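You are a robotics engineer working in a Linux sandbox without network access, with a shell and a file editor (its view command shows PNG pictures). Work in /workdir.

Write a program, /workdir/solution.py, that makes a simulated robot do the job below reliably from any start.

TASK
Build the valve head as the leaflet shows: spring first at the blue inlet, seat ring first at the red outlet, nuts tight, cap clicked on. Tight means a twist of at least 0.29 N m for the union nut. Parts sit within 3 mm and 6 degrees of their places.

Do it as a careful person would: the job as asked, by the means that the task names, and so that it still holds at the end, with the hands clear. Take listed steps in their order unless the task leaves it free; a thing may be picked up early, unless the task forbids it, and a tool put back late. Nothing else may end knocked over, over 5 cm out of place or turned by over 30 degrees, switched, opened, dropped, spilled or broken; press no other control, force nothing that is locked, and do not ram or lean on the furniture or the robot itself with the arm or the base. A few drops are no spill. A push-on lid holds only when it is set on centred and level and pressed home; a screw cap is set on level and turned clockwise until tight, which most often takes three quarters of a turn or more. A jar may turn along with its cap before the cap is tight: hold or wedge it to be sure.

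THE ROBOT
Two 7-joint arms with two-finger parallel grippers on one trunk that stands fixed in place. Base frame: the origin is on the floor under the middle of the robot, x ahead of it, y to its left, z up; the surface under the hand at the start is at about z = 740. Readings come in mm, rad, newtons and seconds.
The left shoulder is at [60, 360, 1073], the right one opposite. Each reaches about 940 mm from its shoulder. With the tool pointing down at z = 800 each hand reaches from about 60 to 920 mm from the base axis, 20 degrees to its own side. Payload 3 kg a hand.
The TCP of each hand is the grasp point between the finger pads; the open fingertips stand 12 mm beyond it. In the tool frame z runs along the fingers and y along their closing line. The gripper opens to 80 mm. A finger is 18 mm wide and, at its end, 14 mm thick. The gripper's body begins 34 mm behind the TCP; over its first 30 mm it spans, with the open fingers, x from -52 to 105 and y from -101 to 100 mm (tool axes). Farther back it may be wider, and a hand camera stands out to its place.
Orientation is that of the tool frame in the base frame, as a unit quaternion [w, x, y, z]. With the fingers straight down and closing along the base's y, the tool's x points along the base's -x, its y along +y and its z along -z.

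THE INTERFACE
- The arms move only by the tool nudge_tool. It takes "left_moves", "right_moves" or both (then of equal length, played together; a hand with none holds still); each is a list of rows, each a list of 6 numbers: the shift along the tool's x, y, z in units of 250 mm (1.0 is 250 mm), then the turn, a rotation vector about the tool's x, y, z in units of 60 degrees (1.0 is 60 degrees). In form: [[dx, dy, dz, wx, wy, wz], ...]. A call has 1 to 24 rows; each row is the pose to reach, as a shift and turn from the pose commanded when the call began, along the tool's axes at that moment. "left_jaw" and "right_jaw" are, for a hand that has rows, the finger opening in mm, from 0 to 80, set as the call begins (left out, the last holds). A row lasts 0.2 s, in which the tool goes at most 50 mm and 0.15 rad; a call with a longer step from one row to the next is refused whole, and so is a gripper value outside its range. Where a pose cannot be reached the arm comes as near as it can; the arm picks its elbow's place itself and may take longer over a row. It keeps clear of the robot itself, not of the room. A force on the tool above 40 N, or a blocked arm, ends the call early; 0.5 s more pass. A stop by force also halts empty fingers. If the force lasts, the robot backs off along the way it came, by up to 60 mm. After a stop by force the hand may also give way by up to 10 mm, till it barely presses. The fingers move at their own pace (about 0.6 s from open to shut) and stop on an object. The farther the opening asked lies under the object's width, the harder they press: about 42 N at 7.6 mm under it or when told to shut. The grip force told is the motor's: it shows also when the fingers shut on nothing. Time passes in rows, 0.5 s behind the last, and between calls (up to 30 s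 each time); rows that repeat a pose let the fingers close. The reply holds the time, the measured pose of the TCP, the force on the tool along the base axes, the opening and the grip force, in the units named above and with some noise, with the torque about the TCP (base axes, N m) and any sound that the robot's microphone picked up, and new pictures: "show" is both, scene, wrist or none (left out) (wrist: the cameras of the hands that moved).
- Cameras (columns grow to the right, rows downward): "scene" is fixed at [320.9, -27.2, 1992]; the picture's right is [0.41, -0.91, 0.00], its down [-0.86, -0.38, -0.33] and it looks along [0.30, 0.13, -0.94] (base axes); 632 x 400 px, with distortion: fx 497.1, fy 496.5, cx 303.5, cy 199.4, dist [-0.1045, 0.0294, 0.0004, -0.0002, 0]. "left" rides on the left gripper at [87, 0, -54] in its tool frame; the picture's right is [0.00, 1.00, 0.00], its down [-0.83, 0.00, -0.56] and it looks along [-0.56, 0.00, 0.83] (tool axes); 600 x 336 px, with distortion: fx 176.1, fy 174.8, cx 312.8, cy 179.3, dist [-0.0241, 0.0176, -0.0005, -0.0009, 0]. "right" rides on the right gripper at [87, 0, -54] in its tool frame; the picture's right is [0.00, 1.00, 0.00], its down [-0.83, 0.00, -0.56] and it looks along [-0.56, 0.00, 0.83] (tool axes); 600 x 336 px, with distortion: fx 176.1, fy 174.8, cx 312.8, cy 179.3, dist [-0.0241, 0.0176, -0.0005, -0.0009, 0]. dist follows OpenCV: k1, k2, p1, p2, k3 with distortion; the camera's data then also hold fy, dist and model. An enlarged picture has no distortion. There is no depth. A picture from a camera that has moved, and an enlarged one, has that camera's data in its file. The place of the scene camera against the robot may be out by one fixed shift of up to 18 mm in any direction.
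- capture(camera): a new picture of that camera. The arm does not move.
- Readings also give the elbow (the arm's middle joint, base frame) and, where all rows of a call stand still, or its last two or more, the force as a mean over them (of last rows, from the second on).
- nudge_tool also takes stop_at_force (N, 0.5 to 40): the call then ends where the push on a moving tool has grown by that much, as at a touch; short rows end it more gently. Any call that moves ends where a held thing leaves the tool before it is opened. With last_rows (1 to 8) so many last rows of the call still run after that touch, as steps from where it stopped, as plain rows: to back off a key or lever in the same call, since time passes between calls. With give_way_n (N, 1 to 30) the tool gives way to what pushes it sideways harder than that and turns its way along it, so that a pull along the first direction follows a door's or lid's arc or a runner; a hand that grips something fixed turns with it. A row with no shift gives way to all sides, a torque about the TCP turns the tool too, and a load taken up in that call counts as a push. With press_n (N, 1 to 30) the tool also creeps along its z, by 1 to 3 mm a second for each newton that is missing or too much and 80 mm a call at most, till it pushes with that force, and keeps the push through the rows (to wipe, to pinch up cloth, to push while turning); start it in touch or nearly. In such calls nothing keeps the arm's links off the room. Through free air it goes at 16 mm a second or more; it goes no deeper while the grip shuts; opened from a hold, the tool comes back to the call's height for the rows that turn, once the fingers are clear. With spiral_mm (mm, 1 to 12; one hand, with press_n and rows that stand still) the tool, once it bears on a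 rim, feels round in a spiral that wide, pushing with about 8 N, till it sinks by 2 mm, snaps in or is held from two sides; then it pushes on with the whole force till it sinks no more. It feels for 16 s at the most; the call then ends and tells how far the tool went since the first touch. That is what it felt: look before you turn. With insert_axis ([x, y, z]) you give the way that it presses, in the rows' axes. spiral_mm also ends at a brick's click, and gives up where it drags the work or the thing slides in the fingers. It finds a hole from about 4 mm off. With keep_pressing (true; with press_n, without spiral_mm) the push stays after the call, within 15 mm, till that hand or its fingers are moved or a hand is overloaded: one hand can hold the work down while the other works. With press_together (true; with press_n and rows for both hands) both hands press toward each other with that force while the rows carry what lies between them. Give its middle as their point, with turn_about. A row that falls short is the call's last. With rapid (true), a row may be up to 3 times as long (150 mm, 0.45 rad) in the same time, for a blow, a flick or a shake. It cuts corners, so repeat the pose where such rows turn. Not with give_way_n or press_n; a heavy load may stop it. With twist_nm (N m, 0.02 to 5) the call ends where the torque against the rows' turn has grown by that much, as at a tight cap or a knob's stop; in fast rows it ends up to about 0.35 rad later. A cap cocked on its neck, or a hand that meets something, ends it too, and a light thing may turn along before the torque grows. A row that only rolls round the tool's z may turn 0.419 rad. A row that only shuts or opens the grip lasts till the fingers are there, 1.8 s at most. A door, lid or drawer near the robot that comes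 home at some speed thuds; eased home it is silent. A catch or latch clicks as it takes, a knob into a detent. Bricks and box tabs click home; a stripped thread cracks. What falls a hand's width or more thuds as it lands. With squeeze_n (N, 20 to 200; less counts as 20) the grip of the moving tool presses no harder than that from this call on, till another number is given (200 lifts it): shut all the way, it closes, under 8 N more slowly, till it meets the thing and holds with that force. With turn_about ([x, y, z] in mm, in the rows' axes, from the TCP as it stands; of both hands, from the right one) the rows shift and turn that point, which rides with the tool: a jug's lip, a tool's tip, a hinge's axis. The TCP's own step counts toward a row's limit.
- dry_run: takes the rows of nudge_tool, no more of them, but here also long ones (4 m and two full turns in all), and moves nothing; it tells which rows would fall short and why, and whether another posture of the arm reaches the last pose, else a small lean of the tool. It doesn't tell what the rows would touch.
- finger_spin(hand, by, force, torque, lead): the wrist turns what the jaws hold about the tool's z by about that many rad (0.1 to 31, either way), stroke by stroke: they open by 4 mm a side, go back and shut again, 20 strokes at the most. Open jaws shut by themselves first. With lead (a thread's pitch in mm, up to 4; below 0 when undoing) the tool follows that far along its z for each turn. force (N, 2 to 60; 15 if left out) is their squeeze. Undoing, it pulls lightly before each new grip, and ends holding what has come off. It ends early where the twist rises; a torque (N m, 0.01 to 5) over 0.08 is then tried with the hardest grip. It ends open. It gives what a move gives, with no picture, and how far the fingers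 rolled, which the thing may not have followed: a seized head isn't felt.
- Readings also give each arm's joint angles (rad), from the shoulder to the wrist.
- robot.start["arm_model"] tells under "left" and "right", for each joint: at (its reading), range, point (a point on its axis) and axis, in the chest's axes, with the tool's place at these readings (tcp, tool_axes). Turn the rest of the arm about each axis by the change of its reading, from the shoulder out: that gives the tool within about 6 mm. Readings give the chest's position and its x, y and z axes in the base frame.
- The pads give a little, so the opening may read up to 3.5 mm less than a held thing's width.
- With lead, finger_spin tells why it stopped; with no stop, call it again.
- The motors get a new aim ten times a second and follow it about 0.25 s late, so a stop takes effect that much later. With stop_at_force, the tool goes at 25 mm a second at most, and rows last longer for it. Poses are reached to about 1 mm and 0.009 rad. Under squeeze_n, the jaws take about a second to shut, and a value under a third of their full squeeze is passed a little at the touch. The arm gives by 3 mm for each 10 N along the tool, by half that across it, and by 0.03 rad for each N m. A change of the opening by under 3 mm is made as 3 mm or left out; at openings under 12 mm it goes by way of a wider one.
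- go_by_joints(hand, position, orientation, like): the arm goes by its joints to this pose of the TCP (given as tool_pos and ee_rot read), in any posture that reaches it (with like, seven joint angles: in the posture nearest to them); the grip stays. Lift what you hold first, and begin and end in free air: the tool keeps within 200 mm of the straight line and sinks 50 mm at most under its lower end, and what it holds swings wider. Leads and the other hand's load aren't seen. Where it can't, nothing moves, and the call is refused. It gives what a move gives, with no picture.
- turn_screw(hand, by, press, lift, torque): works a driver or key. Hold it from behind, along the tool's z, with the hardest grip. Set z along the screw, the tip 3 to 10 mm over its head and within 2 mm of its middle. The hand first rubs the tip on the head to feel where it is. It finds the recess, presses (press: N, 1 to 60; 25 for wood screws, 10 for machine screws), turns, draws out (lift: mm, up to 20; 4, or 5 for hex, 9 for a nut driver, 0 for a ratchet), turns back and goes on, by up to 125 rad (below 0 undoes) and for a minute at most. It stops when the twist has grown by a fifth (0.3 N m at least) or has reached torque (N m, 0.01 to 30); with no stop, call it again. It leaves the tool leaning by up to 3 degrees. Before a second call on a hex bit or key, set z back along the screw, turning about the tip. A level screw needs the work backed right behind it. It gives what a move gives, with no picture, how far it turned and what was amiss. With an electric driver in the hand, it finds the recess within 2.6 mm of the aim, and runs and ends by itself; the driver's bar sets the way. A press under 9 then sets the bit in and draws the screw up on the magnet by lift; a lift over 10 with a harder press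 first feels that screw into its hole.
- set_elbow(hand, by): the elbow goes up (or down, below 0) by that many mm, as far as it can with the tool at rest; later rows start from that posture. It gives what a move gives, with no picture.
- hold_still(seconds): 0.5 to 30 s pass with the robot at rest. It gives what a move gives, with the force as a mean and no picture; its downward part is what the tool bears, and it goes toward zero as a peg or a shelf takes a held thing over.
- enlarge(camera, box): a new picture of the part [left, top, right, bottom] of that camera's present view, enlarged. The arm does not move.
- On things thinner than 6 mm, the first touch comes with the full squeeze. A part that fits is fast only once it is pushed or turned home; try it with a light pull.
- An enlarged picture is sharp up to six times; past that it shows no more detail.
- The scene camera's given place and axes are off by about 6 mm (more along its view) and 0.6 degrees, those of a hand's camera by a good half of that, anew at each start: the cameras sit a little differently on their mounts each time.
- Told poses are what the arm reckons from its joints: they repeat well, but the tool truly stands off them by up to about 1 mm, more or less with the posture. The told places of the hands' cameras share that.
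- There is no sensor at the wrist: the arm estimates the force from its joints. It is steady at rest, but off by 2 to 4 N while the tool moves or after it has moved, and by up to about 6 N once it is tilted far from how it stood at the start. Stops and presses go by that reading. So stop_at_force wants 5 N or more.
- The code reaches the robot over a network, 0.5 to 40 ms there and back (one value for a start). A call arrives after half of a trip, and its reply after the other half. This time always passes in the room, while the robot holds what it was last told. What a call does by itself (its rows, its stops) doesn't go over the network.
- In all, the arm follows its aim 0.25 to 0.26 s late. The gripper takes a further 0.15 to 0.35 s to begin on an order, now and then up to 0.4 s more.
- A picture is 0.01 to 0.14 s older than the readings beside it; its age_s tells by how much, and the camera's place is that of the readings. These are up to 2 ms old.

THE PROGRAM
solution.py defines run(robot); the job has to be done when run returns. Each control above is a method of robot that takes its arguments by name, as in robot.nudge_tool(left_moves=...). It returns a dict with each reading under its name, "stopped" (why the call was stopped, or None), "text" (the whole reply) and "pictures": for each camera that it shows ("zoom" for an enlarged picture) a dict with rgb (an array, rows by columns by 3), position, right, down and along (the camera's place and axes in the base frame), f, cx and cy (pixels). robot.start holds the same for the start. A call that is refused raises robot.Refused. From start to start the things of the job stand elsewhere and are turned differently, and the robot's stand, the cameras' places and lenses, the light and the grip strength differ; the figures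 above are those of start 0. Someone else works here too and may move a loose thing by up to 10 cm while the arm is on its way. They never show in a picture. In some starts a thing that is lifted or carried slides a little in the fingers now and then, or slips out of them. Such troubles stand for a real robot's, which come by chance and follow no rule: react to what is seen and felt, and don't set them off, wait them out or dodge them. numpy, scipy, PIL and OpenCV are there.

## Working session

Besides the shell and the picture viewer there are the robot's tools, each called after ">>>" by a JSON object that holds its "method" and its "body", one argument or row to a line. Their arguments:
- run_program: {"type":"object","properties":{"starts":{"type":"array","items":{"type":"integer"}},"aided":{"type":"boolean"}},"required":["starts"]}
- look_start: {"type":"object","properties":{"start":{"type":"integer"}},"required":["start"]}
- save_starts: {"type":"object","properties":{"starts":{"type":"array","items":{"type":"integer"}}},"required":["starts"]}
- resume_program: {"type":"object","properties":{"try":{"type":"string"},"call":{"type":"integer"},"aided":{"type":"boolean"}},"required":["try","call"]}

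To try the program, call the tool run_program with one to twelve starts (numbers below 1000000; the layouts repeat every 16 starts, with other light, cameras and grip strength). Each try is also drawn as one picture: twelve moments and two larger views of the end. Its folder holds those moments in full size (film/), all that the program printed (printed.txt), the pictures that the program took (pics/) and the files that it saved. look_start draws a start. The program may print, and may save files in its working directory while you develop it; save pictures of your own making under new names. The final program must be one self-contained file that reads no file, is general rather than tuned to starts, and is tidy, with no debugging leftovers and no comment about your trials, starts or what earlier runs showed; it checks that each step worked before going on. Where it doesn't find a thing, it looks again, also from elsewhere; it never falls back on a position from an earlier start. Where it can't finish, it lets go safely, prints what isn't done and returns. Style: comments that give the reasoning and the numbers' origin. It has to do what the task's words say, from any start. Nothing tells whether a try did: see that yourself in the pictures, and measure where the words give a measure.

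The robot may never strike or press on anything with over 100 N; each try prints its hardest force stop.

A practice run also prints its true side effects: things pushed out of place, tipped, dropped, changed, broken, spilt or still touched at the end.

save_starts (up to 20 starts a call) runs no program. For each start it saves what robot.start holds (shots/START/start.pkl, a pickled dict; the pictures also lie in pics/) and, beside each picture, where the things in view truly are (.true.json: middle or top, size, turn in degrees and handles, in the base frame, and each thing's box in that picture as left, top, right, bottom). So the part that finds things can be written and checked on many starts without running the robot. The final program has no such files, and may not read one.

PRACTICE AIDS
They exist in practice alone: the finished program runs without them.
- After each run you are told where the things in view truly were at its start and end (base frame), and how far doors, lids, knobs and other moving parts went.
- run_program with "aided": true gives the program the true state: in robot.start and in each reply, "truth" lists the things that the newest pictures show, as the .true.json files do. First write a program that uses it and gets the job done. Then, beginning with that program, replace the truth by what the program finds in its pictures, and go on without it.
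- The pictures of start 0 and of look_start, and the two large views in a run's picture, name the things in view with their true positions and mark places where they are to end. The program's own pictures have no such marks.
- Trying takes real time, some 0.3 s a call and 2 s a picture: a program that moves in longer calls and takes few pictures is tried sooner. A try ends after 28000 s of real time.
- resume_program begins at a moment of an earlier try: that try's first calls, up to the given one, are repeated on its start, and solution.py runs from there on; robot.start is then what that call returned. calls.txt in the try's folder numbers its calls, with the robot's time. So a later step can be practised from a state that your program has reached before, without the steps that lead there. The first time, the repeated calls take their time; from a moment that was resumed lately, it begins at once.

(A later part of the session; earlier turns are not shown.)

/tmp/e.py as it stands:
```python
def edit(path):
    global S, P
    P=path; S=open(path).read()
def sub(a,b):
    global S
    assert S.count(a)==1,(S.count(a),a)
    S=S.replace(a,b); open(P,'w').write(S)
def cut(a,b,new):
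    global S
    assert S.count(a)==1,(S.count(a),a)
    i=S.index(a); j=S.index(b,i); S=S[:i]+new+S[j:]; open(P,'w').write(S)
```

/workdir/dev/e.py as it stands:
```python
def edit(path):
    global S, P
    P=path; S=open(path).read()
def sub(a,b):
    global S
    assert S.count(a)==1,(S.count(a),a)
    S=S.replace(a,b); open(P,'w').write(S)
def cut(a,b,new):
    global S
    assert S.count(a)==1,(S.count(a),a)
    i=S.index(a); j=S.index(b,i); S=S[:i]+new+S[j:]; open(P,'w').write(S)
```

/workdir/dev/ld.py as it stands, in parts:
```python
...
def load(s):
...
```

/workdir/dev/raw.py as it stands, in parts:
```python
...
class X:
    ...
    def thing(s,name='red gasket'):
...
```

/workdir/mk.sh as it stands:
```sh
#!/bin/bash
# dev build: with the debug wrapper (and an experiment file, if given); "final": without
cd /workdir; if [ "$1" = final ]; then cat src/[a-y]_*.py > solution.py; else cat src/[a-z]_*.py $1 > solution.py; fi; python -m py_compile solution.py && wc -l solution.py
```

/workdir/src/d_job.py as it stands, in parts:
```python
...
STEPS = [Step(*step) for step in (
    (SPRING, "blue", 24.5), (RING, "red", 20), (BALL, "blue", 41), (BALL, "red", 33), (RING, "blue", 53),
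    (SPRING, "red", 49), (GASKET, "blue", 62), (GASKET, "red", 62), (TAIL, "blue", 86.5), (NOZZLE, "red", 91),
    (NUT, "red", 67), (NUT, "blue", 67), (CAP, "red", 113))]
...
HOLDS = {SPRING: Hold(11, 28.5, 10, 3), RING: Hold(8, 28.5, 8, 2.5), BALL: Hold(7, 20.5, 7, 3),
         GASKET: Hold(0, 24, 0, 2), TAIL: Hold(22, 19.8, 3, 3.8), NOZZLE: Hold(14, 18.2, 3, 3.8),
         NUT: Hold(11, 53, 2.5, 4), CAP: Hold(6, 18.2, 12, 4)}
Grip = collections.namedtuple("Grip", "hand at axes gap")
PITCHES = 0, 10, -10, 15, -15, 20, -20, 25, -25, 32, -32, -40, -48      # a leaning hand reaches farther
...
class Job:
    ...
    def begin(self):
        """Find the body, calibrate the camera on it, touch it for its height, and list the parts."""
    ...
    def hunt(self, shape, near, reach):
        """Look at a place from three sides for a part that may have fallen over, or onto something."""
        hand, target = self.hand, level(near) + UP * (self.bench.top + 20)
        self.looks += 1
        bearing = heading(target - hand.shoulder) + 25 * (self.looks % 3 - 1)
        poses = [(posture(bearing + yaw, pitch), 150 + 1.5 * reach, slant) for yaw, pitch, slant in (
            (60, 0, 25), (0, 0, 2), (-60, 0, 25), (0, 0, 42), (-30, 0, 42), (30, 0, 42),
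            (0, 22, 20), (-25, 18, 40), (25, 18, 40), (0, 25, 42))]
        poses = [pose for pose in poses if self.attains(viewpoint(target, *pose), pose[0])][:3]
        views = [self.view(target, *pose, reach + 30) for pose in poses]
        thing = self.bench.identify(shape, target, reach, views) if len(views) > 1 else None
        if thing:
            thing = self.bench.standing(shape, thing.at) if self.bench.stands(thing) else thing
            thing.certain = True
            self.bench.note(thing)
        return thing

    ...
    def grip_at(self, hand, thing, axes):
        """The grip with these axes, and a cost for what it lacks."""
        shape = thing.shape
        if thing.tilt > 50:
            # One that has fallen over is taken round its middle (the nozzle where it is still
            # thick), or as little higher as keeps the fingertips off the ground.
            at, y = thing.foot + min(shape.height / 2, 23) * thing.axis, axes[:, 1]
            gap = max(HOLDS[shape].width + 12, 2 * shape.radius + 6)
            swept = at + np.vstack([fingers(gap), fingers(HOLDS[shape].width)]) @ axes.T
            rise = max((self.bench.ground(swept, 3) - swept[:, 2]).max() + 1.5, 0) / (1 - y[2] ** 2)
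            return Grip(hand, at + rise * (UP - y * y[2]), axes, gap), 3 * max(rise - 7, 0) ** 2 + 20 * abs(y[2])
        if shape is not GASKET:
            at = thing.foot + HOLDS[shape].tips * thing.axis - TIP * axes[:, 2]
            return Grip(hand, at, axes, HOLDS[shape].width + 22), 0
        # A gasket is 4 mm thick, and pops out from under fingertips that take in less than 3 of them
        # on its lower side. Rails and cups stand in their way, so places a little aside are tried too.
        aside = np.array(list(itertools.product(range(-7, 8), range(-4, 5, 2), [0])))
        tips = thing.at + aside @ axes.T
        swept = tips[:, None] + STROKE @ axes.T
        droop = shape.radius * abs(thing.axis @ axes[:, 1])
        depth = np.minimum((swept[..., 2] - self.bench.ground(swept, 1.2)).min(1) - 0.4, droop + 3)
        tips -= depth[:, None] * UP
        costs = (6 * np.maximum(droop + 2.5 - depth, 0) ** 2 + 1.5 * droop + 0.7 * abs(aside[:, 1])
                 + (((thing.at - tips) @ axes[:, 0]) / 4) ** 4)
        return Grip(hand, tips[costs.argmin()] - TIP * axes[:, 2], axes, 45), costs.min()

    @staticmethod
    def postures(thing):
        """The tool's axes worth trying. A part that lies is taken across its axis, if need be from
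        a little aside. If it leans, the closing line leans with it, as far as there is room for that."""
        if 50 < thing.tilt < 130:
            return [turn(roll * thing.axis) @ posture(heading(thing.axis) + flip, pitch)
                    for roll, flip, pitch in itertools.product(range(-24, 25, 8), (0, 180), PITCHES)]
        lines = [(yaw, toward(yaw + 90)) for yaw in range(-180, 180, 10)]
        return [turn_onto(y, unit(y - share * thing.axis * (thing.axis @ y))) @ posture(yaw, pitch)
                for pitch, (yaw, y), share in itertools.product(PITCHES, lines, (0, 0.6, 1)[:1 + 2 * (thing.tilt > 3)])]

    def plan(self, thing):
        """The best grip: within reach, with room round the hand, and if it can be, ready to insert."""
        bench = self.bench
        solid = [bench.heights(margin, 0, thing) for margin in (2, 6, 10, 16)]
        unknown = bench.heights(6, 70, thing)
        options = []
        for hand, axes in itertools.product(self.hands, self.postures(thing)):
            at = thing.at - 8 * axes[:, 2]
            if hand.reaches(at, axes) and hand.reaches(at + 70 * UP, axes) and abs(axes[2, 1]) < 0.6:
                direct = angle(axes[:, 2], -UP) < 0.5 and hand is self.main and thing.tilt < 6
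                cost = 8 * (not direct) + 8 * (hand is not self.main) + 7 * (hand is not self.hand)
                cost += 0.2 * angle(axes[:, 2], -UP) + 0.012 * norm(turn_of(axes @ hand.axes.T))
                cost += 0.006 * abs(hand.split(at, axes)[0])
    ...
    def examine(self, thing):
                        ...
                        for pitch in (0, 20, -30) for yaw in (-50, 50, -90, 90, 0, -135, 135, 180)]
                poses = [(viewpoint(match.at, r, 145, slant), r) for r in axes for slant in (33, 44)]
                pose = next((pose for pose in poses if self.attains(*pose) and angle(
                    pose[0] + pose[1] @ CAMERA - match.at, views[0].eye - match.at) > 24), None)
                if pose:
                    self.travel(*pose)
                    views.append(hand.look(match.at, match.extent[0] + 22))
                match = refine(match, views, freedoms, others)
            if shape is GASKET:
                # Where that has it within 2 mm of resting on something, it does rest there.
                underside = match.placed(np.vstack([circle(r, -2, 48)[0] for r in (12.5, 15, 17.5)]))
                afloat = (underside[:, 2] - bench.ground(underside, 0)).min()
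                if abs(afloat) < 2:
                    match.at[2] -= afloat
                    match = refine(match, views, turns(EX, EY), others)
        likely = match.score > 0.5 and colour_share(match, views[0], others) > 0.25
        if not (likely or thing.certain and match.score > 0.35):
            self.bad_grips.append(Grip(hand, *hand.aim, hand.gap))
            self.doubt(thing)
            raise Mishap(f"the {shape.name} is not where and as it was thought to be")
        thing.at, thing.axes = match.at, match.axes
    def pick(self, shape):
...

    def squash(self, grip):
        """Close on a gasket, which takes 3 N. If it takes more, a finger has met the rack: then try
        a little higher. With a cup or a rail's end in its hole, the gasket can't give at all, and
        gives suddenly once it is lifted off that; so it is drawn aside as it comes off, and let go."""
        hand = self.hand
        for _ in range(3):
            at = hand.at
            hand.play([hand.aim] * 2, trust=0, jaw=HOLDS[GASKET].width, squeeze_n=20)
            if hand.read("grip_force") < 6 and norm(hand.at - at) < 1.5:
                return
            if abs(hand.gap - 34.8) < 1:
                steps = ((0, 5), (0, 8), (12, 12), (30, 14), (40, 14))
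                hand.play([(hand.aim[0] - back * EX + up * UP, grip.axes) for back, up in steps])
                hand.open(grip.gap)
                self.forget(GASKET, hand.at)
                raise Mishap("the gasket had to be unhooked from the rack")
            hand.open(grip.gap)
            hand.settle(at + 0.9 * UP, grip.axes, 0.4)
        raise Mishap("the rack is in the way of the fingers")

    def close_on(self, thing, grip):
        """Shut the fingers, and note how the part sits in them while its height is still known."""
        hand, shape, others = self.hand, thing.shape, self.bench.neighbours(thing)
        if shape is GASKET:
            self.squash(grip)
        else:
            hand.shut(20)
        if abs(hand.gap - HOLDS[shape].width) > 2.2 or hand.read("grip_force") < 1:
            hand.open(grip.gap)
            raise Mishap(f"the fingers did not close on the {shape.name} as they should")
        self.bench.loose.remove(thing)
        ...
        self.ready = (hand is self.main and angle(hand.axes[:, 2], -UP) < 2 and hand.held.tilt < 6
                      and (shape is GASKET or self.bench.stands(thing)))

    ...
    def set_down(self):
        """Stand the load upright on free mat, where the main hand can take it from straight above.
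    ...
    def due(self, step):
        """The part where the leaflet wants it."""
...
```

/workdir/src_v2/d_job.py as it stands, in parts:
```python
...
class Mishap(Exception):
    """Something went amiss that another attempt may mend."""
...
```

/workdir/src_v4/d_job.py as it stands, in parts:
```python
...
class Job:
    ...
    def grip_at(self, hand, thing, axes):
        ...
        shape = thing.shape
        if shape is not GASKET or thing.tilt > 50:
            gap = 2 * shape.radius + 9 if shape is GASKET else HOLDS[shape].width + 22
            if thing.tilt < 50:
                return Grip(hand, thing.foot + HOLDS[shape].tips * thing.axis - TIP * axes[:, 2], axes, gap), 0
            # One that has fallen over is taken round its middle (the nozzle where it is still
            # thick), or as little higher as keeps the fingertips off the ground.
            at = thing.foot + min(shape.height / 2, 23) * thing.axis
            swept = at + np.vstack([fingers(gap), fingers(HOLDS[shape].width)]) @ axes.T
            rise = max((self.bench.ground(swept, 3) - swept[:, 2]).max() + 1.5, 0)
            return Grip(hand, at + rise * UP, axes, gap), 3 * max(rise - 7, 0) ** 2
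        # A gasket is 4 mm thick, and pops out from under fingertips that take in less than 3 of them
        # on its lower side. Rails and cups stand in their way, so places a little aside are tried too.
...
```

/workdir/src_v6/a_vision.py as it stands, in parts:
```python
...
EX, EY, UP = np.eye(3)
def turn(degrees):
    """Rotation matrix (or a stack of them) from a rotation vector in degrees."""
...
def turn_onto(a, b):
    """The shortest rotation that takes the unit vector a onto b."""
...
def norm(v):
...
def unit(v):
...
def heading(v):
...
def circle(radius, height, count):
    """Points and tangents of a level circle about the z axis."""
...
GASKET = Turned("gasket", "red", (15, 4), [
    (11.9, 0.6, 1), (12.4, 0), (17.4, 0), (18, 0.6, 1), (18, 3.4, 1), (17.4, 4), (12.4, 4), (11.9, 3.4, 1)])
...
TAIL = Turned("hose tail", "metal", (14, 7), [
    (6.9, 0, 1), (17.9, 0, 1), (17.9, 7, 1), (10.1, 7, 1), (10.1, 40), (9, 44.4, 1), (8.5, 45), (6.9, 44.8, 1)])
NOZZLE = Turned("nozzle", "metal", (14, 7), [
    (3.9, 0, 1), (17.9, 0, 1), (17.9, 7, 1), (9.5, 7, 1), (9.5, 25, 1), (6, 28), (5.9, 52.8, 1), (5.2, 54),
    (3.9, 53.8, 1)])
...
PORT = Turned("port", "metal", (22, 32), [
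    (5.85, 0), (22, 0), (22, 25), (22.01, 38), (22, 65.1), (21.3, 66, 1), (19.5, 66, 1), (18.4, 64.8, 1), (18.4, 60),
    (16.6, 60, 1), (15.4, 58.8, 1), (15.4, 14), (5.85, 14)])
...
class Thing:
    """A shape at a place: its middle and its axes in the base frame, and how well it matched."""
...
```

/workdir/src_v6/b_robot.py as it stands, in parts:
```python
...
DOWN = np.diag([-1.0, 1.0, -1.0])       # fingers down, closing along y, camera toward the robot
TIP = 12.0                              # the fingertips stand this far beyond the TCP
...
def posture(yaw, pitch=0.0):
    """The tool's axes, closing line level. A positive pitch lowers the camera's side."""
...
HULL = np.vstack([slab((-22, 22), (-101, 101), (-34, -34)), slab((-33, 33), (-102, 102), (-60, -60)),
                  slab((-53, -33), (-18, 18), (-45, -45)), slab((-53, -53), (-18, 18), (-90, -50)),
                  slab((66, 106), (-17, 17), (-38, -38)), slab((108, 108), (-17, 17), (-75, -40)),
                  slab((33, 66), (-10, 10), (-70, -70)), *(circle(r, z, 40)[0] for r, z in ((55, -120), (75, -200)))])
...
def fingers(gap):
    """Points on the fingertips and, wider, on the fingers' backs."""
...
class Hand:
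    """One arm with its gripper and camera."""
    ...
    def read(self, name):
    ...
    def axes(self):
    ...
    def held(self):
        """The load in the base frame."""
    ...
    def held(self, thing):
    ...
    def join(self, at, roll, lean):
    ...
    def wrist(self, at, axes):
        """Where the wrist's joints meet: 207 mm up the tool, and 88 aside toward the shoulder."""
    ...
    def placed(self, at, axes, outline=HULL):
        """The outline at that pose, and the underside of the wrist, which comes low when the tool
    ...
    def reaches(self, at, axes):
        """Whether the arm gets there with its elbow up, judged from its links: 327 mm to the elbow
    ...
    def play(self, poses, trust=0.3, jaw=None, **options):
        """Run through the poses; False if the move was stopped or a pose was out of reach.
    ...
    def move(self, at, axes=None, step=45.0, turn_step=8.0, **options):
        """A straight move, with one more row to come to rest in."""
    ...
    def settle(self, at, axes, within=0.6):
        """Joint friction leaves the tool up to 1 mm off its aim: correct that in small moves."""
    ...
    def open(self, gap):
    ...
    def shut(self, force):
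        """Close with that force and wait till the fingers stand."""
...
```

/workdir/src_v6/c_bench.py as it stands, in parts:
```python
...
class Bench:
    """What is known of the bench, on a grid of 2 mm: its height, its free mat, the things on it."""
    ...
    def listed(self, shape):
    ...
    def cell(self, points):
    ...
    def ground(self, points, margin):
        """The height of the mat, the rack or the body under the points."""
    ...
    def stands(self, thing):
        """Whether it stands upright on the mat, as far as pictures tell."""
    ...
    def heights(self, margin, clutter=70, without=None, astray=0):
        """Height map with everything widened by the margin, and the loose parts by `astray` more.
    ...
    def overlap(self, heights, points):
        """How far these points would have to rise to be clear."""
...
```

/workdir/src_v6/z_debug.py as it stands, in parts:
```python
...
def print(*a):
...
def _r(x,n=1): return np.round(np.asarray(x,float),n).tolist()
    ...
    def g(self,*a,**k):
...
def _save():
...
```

```bash
cd /workdir; python - <<'E'
exec(open('/workdir/dev/e.py').read()); edit('src/d_job.py')
cut('    def squash(self, grip):','    def close_on(self, thing, grip):','''    def squash(self, grip):
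        """Close on a gasket, which takes 3 N. If it takes more, a finger has met the rack: then try
        a little higher. With a cup or a rail's end in its hole, the gasket doesn't give till it is
        lifted off that, which has to be done bit by bit or it pops out. Tells whether it had to be."""
        hand = self.hand
        for _ in range(3):
            at = hand.at
            hand.play([hand.aim] * 2, trust=0, jaw=HOLDS[GASKET].width, squeeze_n=20)
            if hand.read("grip_force") < 6 and norm(hand.at - at) < 1.5:
                return False
            if abs(hand.gap - 34.8) < 1:
                for _ in range(20):
                    if hand.gap > 27:
                        hand.move(hand.aim[0] + 0.5 * UP, trust=0)
                return True
            hand.open(grip.gap)
            hand.settle(at + 0.9 * UP, grip.axes, 0.4)
        raise Mishap("the rack is in the way of the fingers")

''')
sub('''        if shape is GASKET:
            self.squash(grip)
        else:
            hand.shut(20)
''','''        lifted = self.squash(grip) if shape is GASKET else hand.shut(20)
''')
sub('''                      and (shape is GASKET or self.bench.stands(thing)))''','''                      and (not lifted if shape is GASKET else self.bench.stands(thing)))''')
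cut('''        if thing.tilt > 50:
            # One that has fallen''','''        # A gasket is 4 mm thick''','''        if shape is not GASKET or thing.tilt > 50:
            # One that has fallen over is taken round its middle (the nozzle where it is still thick).
            # Any part is taken as little higher as keeps the fingertips off the ground.
            at, y = thing.foot + HOLDS[shape].tips * thing.axis - TIP * axes[:, 2], axes[:, 1]
            gap = HOLDS[shape].width + 22
            if thing.tilt > 50:
                at, gap = thing.foot + min(shape.height / 2, 23) * thing.axis, max(gap - 10, 2 * shape.radius + 6)
            swept = at + np.vstack([fingers(gap), fingers(HOLDS[shape].width)]) @ axes.T
            rise = max((self.bench.ground(swept, 3) - swept[:, 2]).max() + 1.5, 0) / (1 - y[2] ** 2)
            return Grip(hand, at + rise * (UP - y * y[2]), axes, gap), 3 * max(rise - 7, 0) ** 2 + 20 * abs(y[2])
''')
E
sed -n '/def grip_at/,/def shove/p' src/d_job.py | head -5
```

```text
    def grip_at(self, hand, thing, axes):
        """The grip with these axes, and a cost for what it lacks."""
        shape = thing.shape
        if shape is not GASKET or thing.tilt > 50:
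            # One that has fallen over is taken round its middle (the nozzle where it is still thick).
```

```bash
cd /workdir; python - <<'E'
exec(open('/workdir/dev/e.py').read()); edit('src/d_job.py')
old=open('src_v6/d_job.py').read()
i=old.index('''        if thing.tilt > 50:
            # One that has fallen'''); j=old.index('        # A gasket is 4 mm thick')
cut('''        if shape is not GASKET or thing.tilt > 50:''','        # A gasket is 4 mm thick',old[i:j])
sub('''            return Grip(hand, at, axes, HOLDS[shape].width + 22), 0
''','''            askew = abs(axes[2, 1]) * (thing.tilt <= 3)     # then one finger comes lower than the other
            return Grip(hand, at + 10 * askew * UP, axes, HOLDS[shape].width + 22), 120 * askew
''')
cut('''    @staticmethod
    def postures(thing):''','''    def plan(self, thing):''','''    @staticmethod
    def postures(thing):
        """The tool's axes worth trying. A part that lies is taken across its axis, if need be from
        a little aside. If it leans, the closing line leans with it, as far as there is room for that.
        A tall one that stands may be taken with the closing line aslant, to reach into a narrow corner."""
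        if 50 < thing.tilt < 130:
            return [turn(roll * thing.axis) @ posture(heading(thing.axis) + flip, pitch)
                    for roll, flip, pitch in itertools.product(range(-24, 25, 8), (0, 180), PITCHES)]
        level_ones = [posture(yaw, pitch) for pitch, yaw in itertools.product(PITCHES, range(-180, 180, 10))]
        if thing.tilt > 3:
            return [turn_onto(axes[:, 1], unit(axes[:, 1] - share * thing.axis * (thing.axis @ axes[:, 1]))) @ axes
                    for axes, share in itertools.product(level_ones, (0, 0.6, 1))]
        slants = (0, 15, -15, 25, -25) if thing.shape in (TAIL, NOZZLE) else (0,)
        return [axes @ turn(slant * EX) for axes, slant in itertools.product(level_ones, slants)]

''')
E
cat > dev/x9.py <<'E'

# far nozzle experiment
def run(robot):
    global _job
    _job=j=Job(robot)
    try:
        j.begin(); j.steps=[s for s in STEPS[9:]]
        if not j.bench.listed(NOZZLE): j.hunt(NOZZLE,np.array([946.,453,767]),24)
        for _ in range(6):
            try:
                if not j.hand.load: j.pick(NOZZLE)
                if j.ready: print('ready'); break
                j.set_down()
            except Mishap as m: print('M',m)
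    except Exception: print(traceback.format_exc()[-700:])
    _save()
E
./mk.sh dev/x9.py; grep -v "    mv\|  try" runs/042_start47/log.txt | awk '/> fit \[.nozzle/{c++} c>=1' | cut -c1-150 | grep "^>\|PRINT\|  hunt" | head -40
```

```text
1970 solution.py
> fit ['nozzle red'] call 811 real 609
> pick ['nozzle'] call 811 real 609
> locate ['nozzle'] call 811 real 609
> plan [] call 811 real 609
> examine [] call 820 real 615
> doubt [] call 821 real 615
> hunt ['nozzle'] call 821 real 615
  hunt [872.0, 506.0, 767.0] 24 -> None truth [([946.0, 453.0, 767.0], 0)]
PRINT Trying again: the nozzle is not where and as it was thought to be.
> pick ['nozzle'] call 825 real 617
> locate ['nozzle'] call 825 real 617
> survey [] call 825 real 617
> plan [] call 869 real 645
> doubt [] call 869 real 646
> hunt ['nozzle'] call 869 real 646
  hunt [946.0, 453.0, 767.0] 24 -> None truth [([946.0, 453.0, 767.0], 0)]
PRINT Trying again: there was no room to take the nozzle.
> pick ['nozzle'] call 872 real 649
> locate ['nozzle'] call 872 real 649
> survey [] call 872 real 649
> hunt ['nozzle'] call 917 real 676
  hunt [940.0, 448.0, 740.0] 28 -> None truth [([946.0, 453.0, 767.0], 0)]
> hunt ['nozzle'] call 920 real 679
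  hunt [1014.0, 508.0, 740.0] 28 -> None truth [([946.0, 453.0, 767.0], 0)]
> hunt ['nozzle'] call 920 real 679
  hunt [766.0, -88.0, 740.0] 28 -> None truth [([946.0, 453.0, 767.0], 0)]
> hunt ['nozzle'] call 930 real 687
  hunt [600.0, 125.0, 773.0] 58 -> None truth [([946.0, 453.0, 767.0], 0)]
> hunt ['nozzle'] call 939 real 708
  hunt [520.0, 80.0, 773.0] 58 -> None truth [([946.0, 453.0, 767.0], 0)]
> hunt ['nozzle'] call 949 real 733
  hunt [946.0, 453.0, 767.0] 50 -> ([945.7, 453.2, 767.4], 0, 0.0) truth [([946.0, 453.0, 767.0], 0)]
> plan [] call 959 real 745
> shove [] call 959 real 746
PRINT Giving up: the nozzle lies where the fingers can't get at it. Not done: nozzle at the red port, union nut at the red port, union nut at the blue
```

```bash
cd /workdir; python - <<'E'
exec(open('/workdir/dev/e.py').read()); edit('src/d_job.py')
sub('''        poses = [(posture(bearing + yaw, pitch), 150 + 1.5 * reach, slant) for yaw, pitch, slant in (
            (60, 0, 25), (0, 0, 2), (-60, 0, 25), (0, 0, 42), (-30, 0, 42), (30, 0, 42),
            (0, 22, 20), (-25, 18, 40), (25, 18, 40), (0, 25, 42))]
''','''        sides = ((60, 0, 25), (0, 0, 2), (-60, 0, 25), (0, 0, 42), (-30, 0, 42), (30, 0, 42),
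                 (0, 22, 20), (-25, 18, 40), (25, 18, 40), (0, 25, 42))
        poses = [(posture(bearing + yaw, pitch), distance, slant)
                 for distance in (150 + 1.5 * reach, 290) for yaw, pitch, slant in sides]
''')
E
./mk.sh dev/x9.py
```

```text
1971 solution.py
```

>>> {"method": "resume_program", "body": {
  "try": "042_start47",
  "call": 825,
  "aided": true
}}

```text
start 47: the program crashed; ended at 1147 s after 0 calls; force stops 0; side effects: none; picture: runs/046_start47/film.png
truly, at the start (base frame, mm): valve head body middle [564.0, 96.0, 773.0], turned -151.0 degrees; valve spring middle [554.0, 273.0, 750.0], turned -61.0 degrees; valve ball middle [835.0, 139.0, 751.0], turned 89.0 degrees; seat ring middle [690.0, 242.0, 746.0], turned -68.0 degrees; red gasket middle [776.0, 157.0, 756.0], turned -88.0 degrees; seat ring middle [798.0, 265.0, 746.0], turned -91.0 degrees; valve ball middle [765.0, -101.0, 751.0], turned -177.0 degrees; valve spring middle [621.0, 339.0, 750.0], turned 109.0 degrees; red gasket middle [788.0, 48.0, 752.0], turned -86.0 degrees; barbed hose tail middle [700.0, 129.0, 762.0], turned 100.0 degrees; filling nozzle middle [873.0, 506.0, 767.0], turned -20.0 degrees; union nut middle [584.0, 443.0, 749.0], turned -157.0 degrees; union nut middle [737.0, 455.0, 749.0], turned 75.0 degrees; nozzle cap middle [769.0, 386.0, 750.0], turned -151.0 degrees; coil nut middle [617.0, -157.0, 746.0], turned -90.0 degrees; coil nut middle [692.0, -157.0, 746.0], turned -90.0 degrees
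truly, at the end (base frame, mm): valve head body middle [564.0, 96.0, 773.0], turned -151.0 degrees; valve spring middle [520.0, 80.0, 789.0], turned 105.0 degrees; red gasket middle [520.0, 80.0, 802.0], turned -112.0 degrees; barbed hose tail middle [600.0, 124.0, 827.0], turned 100.0 degrees; filling nozzle middle [946.0, 453.0, 767.0], turned -24.0 degrees; union nut middle [584.0, 443.0, 749.0], turned -157.0 degrees; union nut middle [737.0, 455.0, 749.0], turned 75.0 degrees; nozzle cap middle [769.0, 386.0, 750.0], turned -151.0 degrees; valve head leaflet middle [967.0, 180.0, 873.0], turned -91.0 degrees; coil nut middle [617.0, -157.0, 746.0], turned -90.0 degrees; blue valve middle [742.0, -317.0, 773.0], turned -90.0 degrees
Traceback (most recent call last):
  File "solution.py", line 1960, in run
    _job=j=Job(robot)
           ~~~^^^^^^^
  File "solution.py", line 1007, in __init__
    self.hands = Hand(self.rig, "left"), Hand(self.rig, "right")
                 ~~~~^^^^^^^^^^^^^^^^^^
  File "solution.py", line 521, in __init__
    picture = rig.robot.start["pictures"][side]
              ~~~~~~~~~~~~~~~~~~~~~~~~~~~^^^^^^
KeyError: 'left'
```

```bash
cd /workdir; python - <<'E'
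s=open('dev/x9.py').read()
s=s.replace("    _job=j=Job(robot)\n","    for c in ('left','right'): robot.start['pictures'][c]=robot.capture(camera=c)['pictures'][c]\n    _job=j=Job(robot)\n    h=j.hands[0]; h.move(np.array([600.,300,1020]),DOWN)\n")
open('dev/x9.py','w').write(s)
E
./mk.sh dev/x9.py
```

```text
1973 solution.py
```

>>> {"method": "resume_program", "body": {
  "try": "042_start47",
  "call": 825,
  "aided": true
}}

```text
start 47: the program ran to its end; ended at 1443 s after 224 calls; force stops 0; side effects: none; picture: runs/047_start47/film.png
truly, at the start (base frame, mm): valve head body middle [564.0, 96.0, 773.0], turned -151.0 degrees; valve spring middle [554.0, 273.0, 750.0], turned -61.0 degrees; valve ball middle [835.0, 139.0, 751.0], turned 89.0 degrees; seat ring middle [690.0, 242.0, 746.0], turned -68.0 degrees; red gasket middle [776.0, 157.0, 756.0], turned -88.0 degrees; seat ring middle [798.0, 265.0, 746.0], turned -91.0 degrees; valve ball middle [765.0, -101.0, 751.0], turned -177.0 degrees; valve spring middle [621.0, 339.0, 750.0], turned 109.0 degrees; red gasket middle [788.0, 48.0, 752.0], turned -86.0 degrees; barbed hose tail middle [700.0, 129.0, 762.0], turned 100.0 degrees; filling nozzle middle [873.0, 506.0, 767.0], turned -20.0 degrees; union nut middle [584.0, 443.0, 749.0], turned -157.0 degrees; union nut middle [737.0, 455.0, 749.0], turned 75.0 degrees; nozzle cap middle [769.0, 386.0, 750.0], turned -151.0 degrees; coil nut middle [617.0, -157.0, 746.0], turned -90.0 degrees; coil nut middle [692.0, -157.0, 746.0], turned -90.0 degrees
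truly, at the end (base frame, mm): valve head body middle [564.0, 96.0, 773.0], turned -151.0 degrees; valve ball middle [520.0, 80.0, 773.0], turned -42.0 degrees; red gasket middle [600.0, 125.0, 802.0], turned 84.0 degrees; valve spring middle [520.0, 80.0, 789.0], turned 105.0 degrees; red gasket middle [520.0, 80.0, 802.0], turned -112.0 degrees; barbed hose tail middle [600.0, 124.0, 827.0], turned 100.0 degrees; filling nozzle middle [946.0, 453.0, 767.0], turned -24.0 degrees; union nut middle [584.0, 443.0, 749.0], turned -157.0 degrees; union nut middle [737.0, 455.0, 749.0], turned 75.0 degrees; nozzle cap middle [769.0, 386.0, 750.0], turned -151.0 degrees; coil nut middle [617.0, -157.0, 746.0], turned -90.0 degrees; coil nut middle [692.0, -157.0, 746.0], turned -90.0 degrees; coil nut middle [767.0, -157.0, 746.0], turned -90.0 degrees; yellow valve middle [742.0, -237.0, 773.0], turned -90.0 degrees; blue valve middle [742.0, -317.0, 773.0], turned -90.0 degrees
M the port doesn't show well enough to calibrate the camera
M the port doesn't show well enough to calibrate the camera
M the port doesn't show well enough to calibrate the camera
M the port doesn't show well enough to calibrate the camera
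M the port doesn't show well enough to calibrate the camera
M the port doesn't show well enough to calibrate the camera
```

```bash
cd /workdir; grep -v "    mv\|  try\|fit#" runs/047_start47/log.txt | cut -c1-250 | head -24; python - <<'E'
import cv2
im=cv2.imread('/workdir/runs/047_start47/map.png'); cv2.imwrite('/tmp/t.png',cv2.resize(im[20:260,20:260],None,fx=2,fy=2,interpolation=0))
E
```

```text
> begin [] call 1 real 1
> survey [] call 5 real 3
> survey [] call 51 real 23
  mount [1.19, 3.23, -2.25, -0.38, 0.03, -0.06] mark [519.5, 80.87, 806.53]
> touch [] call 100 real 47
  top 740.3
  mount [1.3, 3.31, -3.26, -0.45, -0.01, -0.16] mark [519.89, 81.01, 806.3]
  rack [787.4, 93.9, 740.3] yaw 0.1 score 0.60
  rack [787.4, 93.6, 740.3] yaw -179.7 score 0.29
  loose [('ball', [596.0, 159.0, 751.0], np.float64(0.72)), ('cap', [863.0, -479.0, 750.0], np.float64(0.64)), ('ball', [655.0, 157.0, 751.0], np.float64(0.5))]
  ports {'blue': [566.0, 128.0, 773.3], 'red': [494.0, 78.0, 773.3]} top 740.3
> hunt ['nozzle'] call 103 real 54
  hunt [946.0, 453.0, 767.0] 24 -> None truth [([946.0, 453.0, 767.0], 0)]
> pick ['nozzle'] call 103 real 54
> locate ['nozzle'] call 103 real 54
PRINT M the port doesn't show well enough to calibrate the camera
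> pick ['nozzle'] call 132 real 72
> locate ['nozzle'] call 132 real 72
PRINT M the port doesn't show well enough to calibrate the camera
> pick ['nozzle'] call 150 real 83
> locate ['nozzle'] call 150 real 83
PRINT M the port doesn't show well enough to calibrate the camera
> pick ['nozzle'] call 168 real 92
> locate ['nozzle'] call 168 real 92
```

```bash
cd /workdir; python - <<'E'
s=open('dev/x9.py').read()
s=s.replace("        j.begin(); j.steps=[s for s in STEPS[9:]]\n","""        j.steps=list(STEPS[9:]); b=j.bench
        def fb(views):
            b.stacks={'blue':[Thing(PORT,[600.4,124.3,773])],'red':[Thing(PORT,[520,80,773])]}
            for s in STEPS[:9]: b.stacks[s.colour].append(j.due(s))
            return True
        b.find_body=fb; j.landmark=lambda stack: b.stacks['red'][0]; j.begin()
""")
open('dev/x9.py','w').write(s)
E
./mk.sh dev/x9.py
```

```text
1978 solution.py
```

>>> {"method": "resume_program", "body": {
  "try": "042_start47",
  "call": 825,
  "aided": true
}}

```text
start 47: the program ran to its end; ended at 1259 s after 85 calls; force stops 0; side effects: none; picture: runs/048_start47/film.png
truly, at the start (base frame, mm): valve head body middle [564.0, 96.0, 773.0], turned -151.0 degrees; valve spring middle [554.0, 273.0, 750.0], turned -61.0 degrees; valve ball middle [835.0, 139.0, 751.0], turned 89.0 degrees; seat ring middle [690.0, 242.0, 746.0], turned -68.0 degrees; red gasket middle [776.0, 157.0, 756.0], turned -88.0 degrees; seat ring middle [798.0, 265.0, 746.0], turned -91.0 degrees; valve ball middle [765.0, -101.0, 751.0], turned -177.0 degrees; valve spring middle [621.0, 339.0, 750.0], turned 109.0 degrees; red gasket middle [788.0, 48.0, 752.0], turned -86.0 degrees; barbed hose tail middle [700.0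, 129.0, 762.0], turned 100.0 degrees; filling nozzle middle [873.0, 506.0, 767.0], turned -20.0 degrees; union nut middle [584.0, 443.0, 749.0], turned -157.0 degrees; union nut middle [737.0, 455.0, 749.0], turned 75.0 degrees; nozzle cap middle [769.0, 386.0, 750.0], turned -151.0 degrees; coil nut middle [617.0, -157.0, 746.0], turned -90.0 degrees; coil nut middle [692.0, -157.0, 746.0], turned -90.0 degrees
truly, at the end (base frame, mm): valve head body middle [564.0, 96.0, 773.0], turned -151.0 degrees; valve spring middle [520.0, 80.0, 789.0], turned 105.0 degrees; red gasket middle [520.0, 80.0, 802.0], turned -112.0 degrees; barbed hose tail middle [600.0, 124.0, 827.0], turned 100.0 degrees; filling nozzle middle [946.0, 453.0, 767.0], turned -24.0 degrees; union nut middle [584.0, 443.0, 749.0], turned -157.0 degrees; union nut middle [737.0, 455.0, 749.0], turned 75.0 degrees; nozzle cap middle [769.0, 386.0, 750.0], turned -151.0 degrees; valve head leaflet middle [967.0, 180.0, 873.0], turned -91.0 degrees; coil nut middle [617.0, -157.0, 746.0], turned -90.0 degrees; blue valve middle [742.0, -317.0, 773.0], turned -90.0 degrees
M there was no room to take the nozzle
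~^^^^^^^^
  File "solution.py", line 1917, in g
    try: r=f(self,*a,**k)
           ~^^^^^^^^^^^^^
  File "solution.py", line 1400, in pick
    grip = self.plan(thing)
  File "solution.py", line 1917, in g
    try: r=f(self,*a,**k)
           ~^^^^^^^^^^^^^
  File "solution.py", line 1322, in plan
    (self.shove if thing.certain else self.doubt)(thing)
    ~~~~~~~~~~~~~~~~~~~~~~~~~~~~~~~~~~~~~~~~~~~~~^^^^^^^
  File "solution.py", line 1917, in g
    try: r=f(self,*a,**k)
           ~^^^^^^^^^^^^^
  File "solution.py", line 1351, in shove
    raise Failure(f"the {thing.shape.name} lies where the fingers can't get at it")
<run_path>.Failure: the nozzle lies where the fingers can't get at it
```

```bash
cd /workdir; grep -v "    mv\|  try\|\[calib\|\[begin" runs/048_start47/log.txt | cut -c1-200 | tail -40
```

```text
> begin [] call 1 real 2
> survey [] call 5 real 3
  mount [3.5, 0.32, 4.66, -0.0, -0.08, 0.0] mark [519.9, 79.91, 805.55]
> touch [] call 67 real 35
  top 740.4
  mount [3.65, 0.37, 3.8, -0.1, -0.05, 0.05] mark [519.98, 80.2, 806.4]
  rack [786.5, 92.0, 740.4] yaw 0.1 score 0.68
  rack [786.3, 92.6, 740.4] yaw 180.0 score 0.33
  loose [('union nut', [584.0, 444.0, 749.0], np.float64(0.63)), ('union nut', [737.0, 456.0, 749.0], np.float64(0.63)), ('cap', [769.0, 386.0, 750.0], np.float64(0.66)), ('nozzle', [946.0, 453.0, 767
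  ports {'blue': [600.4, 124.3, 773.0], 'red': [520.0, 80.0, 773.0]} top 740.4
> pick ['nozzle'] call 70 real 42
> locate ['nozzle'] call 70 real 42
> plan [] call 70 real 42
> doubt [] call 70 real 42
> hunt ['nozzle'] call 70 real 42
  identify cpu 4.1
  hunt [946.0, 453.0, 767.0] 24 -> ([946.1, 453.6, 767.4], 0, 0.0) truth [([946.0, 453.0, 767.0], 0)]
PRINT M there was no room to take the nozzle
> pick ['nozzle'] call 83 real 58
> locate ['nozzle'] call 83 real 58
> plan [] call 83 real 58
> shove [] call 83 real 59
PRINT ~^^^^^^^^
  File "solution.py", line 1917, in g
           ~^^^^^^^^^^^^^
  File "solution.py", line 1400, in pick
    grip = self.plan(thing)
  File "solution.py", line 1917, in g
           ~^^^^^^^^^^^^^
  File "solution.py", line 1322, in plan
    (self.shove if thing.certain else self.doubt)(thing)
    ~~~~~~~~~~~~~~~~~~~~~~~~~~~~~~~~~~~~~~~~~~~~~^^^^^^^
  File "solution.py", line 1917, in g
           ~^^^^^^^^^^^^^
  File "solution.py", line 1351, in shove
    raise Failure(f"the {thing.shape.name} lies where the fingers can't get at it")
<run_path>.Failure: the nozzle lies where the fingers can't get at it
```

```bash
cd /workdir; cat > dev/far.py <<'E'
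import numpy as np,cv2,types,itertools
src=''.join(open(f'/workdir/src/{n}.py').read() for n in('a_vision','b_robot','c_bench','d_job')); exec(src)
m=cv2.imread('runs/048_start47/map.png',0)[::-1,::-1]/2.
b=Bench(); b.tall=np.where(m>126,400,m); b.tall[b.distance(np.array([946,453]))<30]=0; b.tall[(b.places[...,0]>940)&(b.places[...,1]>430)&(b.places[...,1]<540)&(b.places[...,0]<1060)]=0
for x in (880,900,920,950,1000): print(x,[int(y) for y in b.places[0,1:,1][np.diff(b.tall[b.cell(np.array([x,0.]))[0]]>0)]])
h=Hand.__new__(Hand); h.sign=1; h.shoulder=np.array([60.,360,1073])
t=Thing(NOZZLE,[946,453,767]); j=Job.__new__(Job); j.bench=b
H=b.heights(2,0); R=[]
for yaw,pitch,sl in itertools.product(range(-180,180,5),(0,10,-10,15,-15,20,-20,25,-25,32,-32,-40,-48,-55),(0,15,-15,25,-25,32,-32)):
    ax=posture(yaw,pitch)@turn(sl*EX); g=j.grip_at(h,t,ax)[0]; at=t.at-8*ax[:,2]
    P=h.placed(g.at,ax,np.vstack([HULL,fingers(g.gap)])-UP); o=H[b.cell(P)]-P[:,2]
    R.append((o.max(),h.reaches(at,ax),h.reaches(at+70*UP,ax),yaw,pitch,sl,np.round(P[o.argmax()])))
print(sum(r[1] for r in R),sum(r[1] and r[2] for r in R))
for r in sorted([r for r in R if r[1]],key=lambda r:r[0])[:8]: print(r)
print([r[3:6] for r in R if r[0]<0 and norm(h.wrist(t.at,posture(*r[3:5])@turn(r[5]*EX))-h.shoulder)<712][:40])
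E
python dev/far.py
```

```text
880 [-404, -96, -80, -28, 396, 580]
900 [-162, -96, -80, -30, 398, 580]
920 [-160, -98, -80, -30, 398, 578]
950 [-160, -98, -80, -30, 400, 578]
1000 [-160, -98, -80, -32, 404, 578]
0 0
[]
```

```bash
cd /workdir; python - <<'E'
s=open('dev/far.py').read()
s=s[:s.index('t=Thing(NOZZLE')]+'''
j=Job.__new__(Job); j.bench=b; H=b.heights(2,0)
for x in range(950,830,-15):
    row=''
    for y in range(555,300,-15):
        t=Thing(NOZZLE,[x,y,767]); c='.'
        if H[b.cell(t.at+np.vstack([circle(18,0,8)[0]]))].max()>745: row+='#'; continue
        for ax in sorted(j.postures(t),key=lambda a:abs(a[2,1])>0.01):
            at=t.at-8*ax[:,2]
            if norm(h.wrist(at,ax)-h.shoulder)>708 or not(h.reaches(at,ax) and h.reaches(at+70*UP,ax)): continue
            g=j.grip_at(h,t,ax)[0]
            if b.overlap(H,h.placed(g.at,ax,np.vstack([HULL,fingers(g.gap)])-UP))<=0: c='s' if abs(ax[2,1])>0.01 else 'o'; break
        row+=c
    print(x,row)
'''
open('dev/far2.py','w').write(s)
E
python dev/far2.py | tail -8
```

```text
950 ..........#######
935 .........########
920 ..sssssss.#######
905 .ssssssoo.#######
890 .ooossooo.#######
875 sooossoooo#######
860 soooosooooo######
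845 ooooooooooooooooo
```

```bash
cd /workdir; cat > dev/x9.py <<'E'

# slanted grip experiment
def run(robot):
    global _job
    _job=j=Job(robot)
    try:
        j.begin(); j.steps=list(STEPS[9:]); P=Job.postures
        j.postures=lambda t:[a for a in P(t) if abs(a[2,1])>0.3 or t.at[0]<780 or t.tilt>3 or j.n]
        j.n=0
        for _ in range(6):
            try:
                if not j.hand.load: j.pick(NOZZLE); j.n=1; print('held',round(j.hand.held.tilt),_r(j.hand.load.at),_r(j.hand.load.axis,2),j.hand.gap)
                if j.ready: print('ready'); break
                j.set_down()
            except Mishap as m: print('M',m)
    except Exception: print(traceback.format_exc()[-300:])
    _save()
E
./mk.sh dev/x9.py
```

```text
1972 solution.py
```

>>> {"method": "run_program", "body": {
  "starts": [15,14],
  "aided": true
}}

```text
start 15: the program ran to its end; ended at 484 s after 348 calls; force stops 0; side effects: none; picture: runs/049_start15/film.png
truly, at the start (base frame, mm): valve head body middle [564.0, 96.0, 773.0], turned -151.0 degrees; valve spring middle [554.0, 273.0, 750.0], turned -61.0 degrees; valve ball middle [835.0, 138.0, 751.0], turned 89.0 degrees; seat ring middle [690.0, 242.0, 746.0], turned -68.0 degrees; red gasket middle [776.0, 157.0, 756.0], turned -88.0 degrees; seat ring middle [798.0, 265.0, 746.0], turned -91.0 degrees; valve ball middle [765.0, -102.0, 751.0], turned -177.0 degrees; valve spring middle [621.0, 338.0, 750.0], turned 109.0 degrees; red gasket middle [788.0, 47.0, 752.0], turned -86.0 degrees; barbed hose tail middle [700.0, 129.0, 762.0], turned 100.0 degrees; filling nozzle middle [873.0, 506.0, 767.0], turned -20.0 degrees; union nut middle [584.0, 443.0, 749.0], turned -157.0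 degrees; union nut middle [738.0, 455.0, 749.0], turned 75.0 degrees; nozzle cap middle [769.0, 386.0, 750.0], turned -151.0 degrees; coil nut middle [692.0, -157.0, 746.0], turned -90.0 degrees; coil nut middle [617.0, -157.0, 746.0], turned -90.0 degrees
truly, at the end (base frame, mm): valve head body middle [564.0, 96.0, 773.0], turned -151.0 degrees; valve spring middle [554.0, 273.0, 750.0], turned -61.0 degrees; valve ball middle [835.0, 138.0, 751.0], turned 89.0 degrees; seat ring middle [690.0, 242.0, 746.0], turned -68.0 degrees; red gasket middle [776.0, 157.0, 756.0], turned -88.0 degrees; seat ring middle [798.0, 265.0, 746.0], turned -91.0 degrees; valve ball middle [765.0, -102.0, 751.0], turned -177.0 degrees; valve spring middle [621.0, 338.0, 750.0], turned 109.0 degrees; red gasket middle [788.0, 47.0, 752.0], turned -86.0 degrees; barbed hose tail middle [699.0, 129.0, 762.0], turned 100.0 degrees; filling nozzle middle [658.0, 165.0, 752.0], turned -113.0 degrees; union nut middle [584.0, 443.0, 749.0], turned -157.0 degrees; union nut middle [738.0, 455.0, 749.0], turned 75.0 degrees; nozzle cap middle [769.0, 386.0, 750.0], turned -151.0 degrees; valve head leaflet middle [967.0, 180.0, 873.0], turned -91.0 degrees; coil nut middle [692.0, -157.0, 746.0], turned -90.0 degrees
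held 23 [-4.2, 4.3, 4.8] [-0.37, -0.0, -0.93] 20.2
M the nozzle slipped out of the fingers
M the nozzle is not where and as it was thought to be
M the fingers met something above the nozzle
M the nozzle is not where and as it was thought to be
M the fingers met something above the nozzle
M the fingers did not close on the nozzle as they should

start 14: the program ran to its end; ended at 231 s after 169 calls; force stops 0; side effects: head nozzle is still touched; picture: runs/049_start14/film.png
truly, at the start (base frame, mm): valve head body middle [660.0, 135.0, 773.0], turned -75.0 degrees; valve spring middle [777.0, 274.0, 750.0], turned -76.0 degrees; valve ball middle [717.0, 16.0, 751.0], turned -17.0 degrees; seat ring middle [832.0, 238.0, 746.0], turned -96.0 degrees; red gasket middle [837.0, 162.0, 756.0], turned -90.0 degrees; seat ring middle [748.0, 355.0, 746.0], turned -73.0 degrees; valve ball middle [659.0, 25.0, 751.0], turned -26.0 degrees; valve spring middle [625.0, 252.0, 750.0], turned 153.0 degrees; red gasket middle [835.0, 79.0, 756.0], turned -86.0 degrees; barbed hose tail middle [763.0, -55.0, 762.0], turned -159.0 degrees; filling nozzle middle [917.0, 492.0, 767.0], turned 65.0 degrees; union nut middle [587.0, 346.0, 749.0], turned 55.0 degrees; union nut middle [782.0, 425.0, 749.0], turned -14.0 degrees; nozzle cap middle [850.0, 375.0, 750.0], turned -97.0 degrees; coil nut middle [667.0, -157.0, 746.0], turned -90.0 degrees; coil nut middle [742.0, -157.0, 746.0], turned -90.0 degrees
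truly, at the end (base frame, mm): valve head body middle [660.0, 135.0, 773.0], turned -75.0 degrees; valve spring middle [777.0, 274.0, 750.0], turned -76.0 degrees; valve ball middle [717.0, 16.0, 751.0], turned -17.0 degrees; seat ring middle [832.0, 238.0, 746.0], turned -96.0 degrees; red gasket middle [837.0, 162.0, 756.0], turned -90.0 degrees; seat ring middle [748.0, 355.0, 746.0], turned -73.0 degrees; valve ball middle [659.0, 25.0, 751.0], turned -26.0 degrees; valve spring middle [625.0, 252.0, 750.0], turned 153.0 degrees; red gasket middle [835.0, 79.0, 756.0], turned -86.0 degrees; barbed hose tail middle [763.0, -55.0, 762.0], turned -159.0 degrees; filling nozzle middle [709.0, 467.0, 767.0], turned 107.0 degrees; union nut middle [587.0, 346.0, 749.0], turned 55.0 degrees; union nut middle [782.0, 425.0, 749.0], turned -14.0 degrees; nozzle cap middle [850.0, 375.0, 750.0], turned -97.0 degrees
held 19 [4.8, -0.3, 6.0] [0.68, 0.0, -0.73] 19.0
M the nozzle slipped out of the fingers
held 0 [9.4, 0.0, 3.9] [0.74, 0.0, -0.67] 18.0
held 0 [0.1, -0.6, -1.0] [0.0, 0.0, -1.0] 17.5
ready
```

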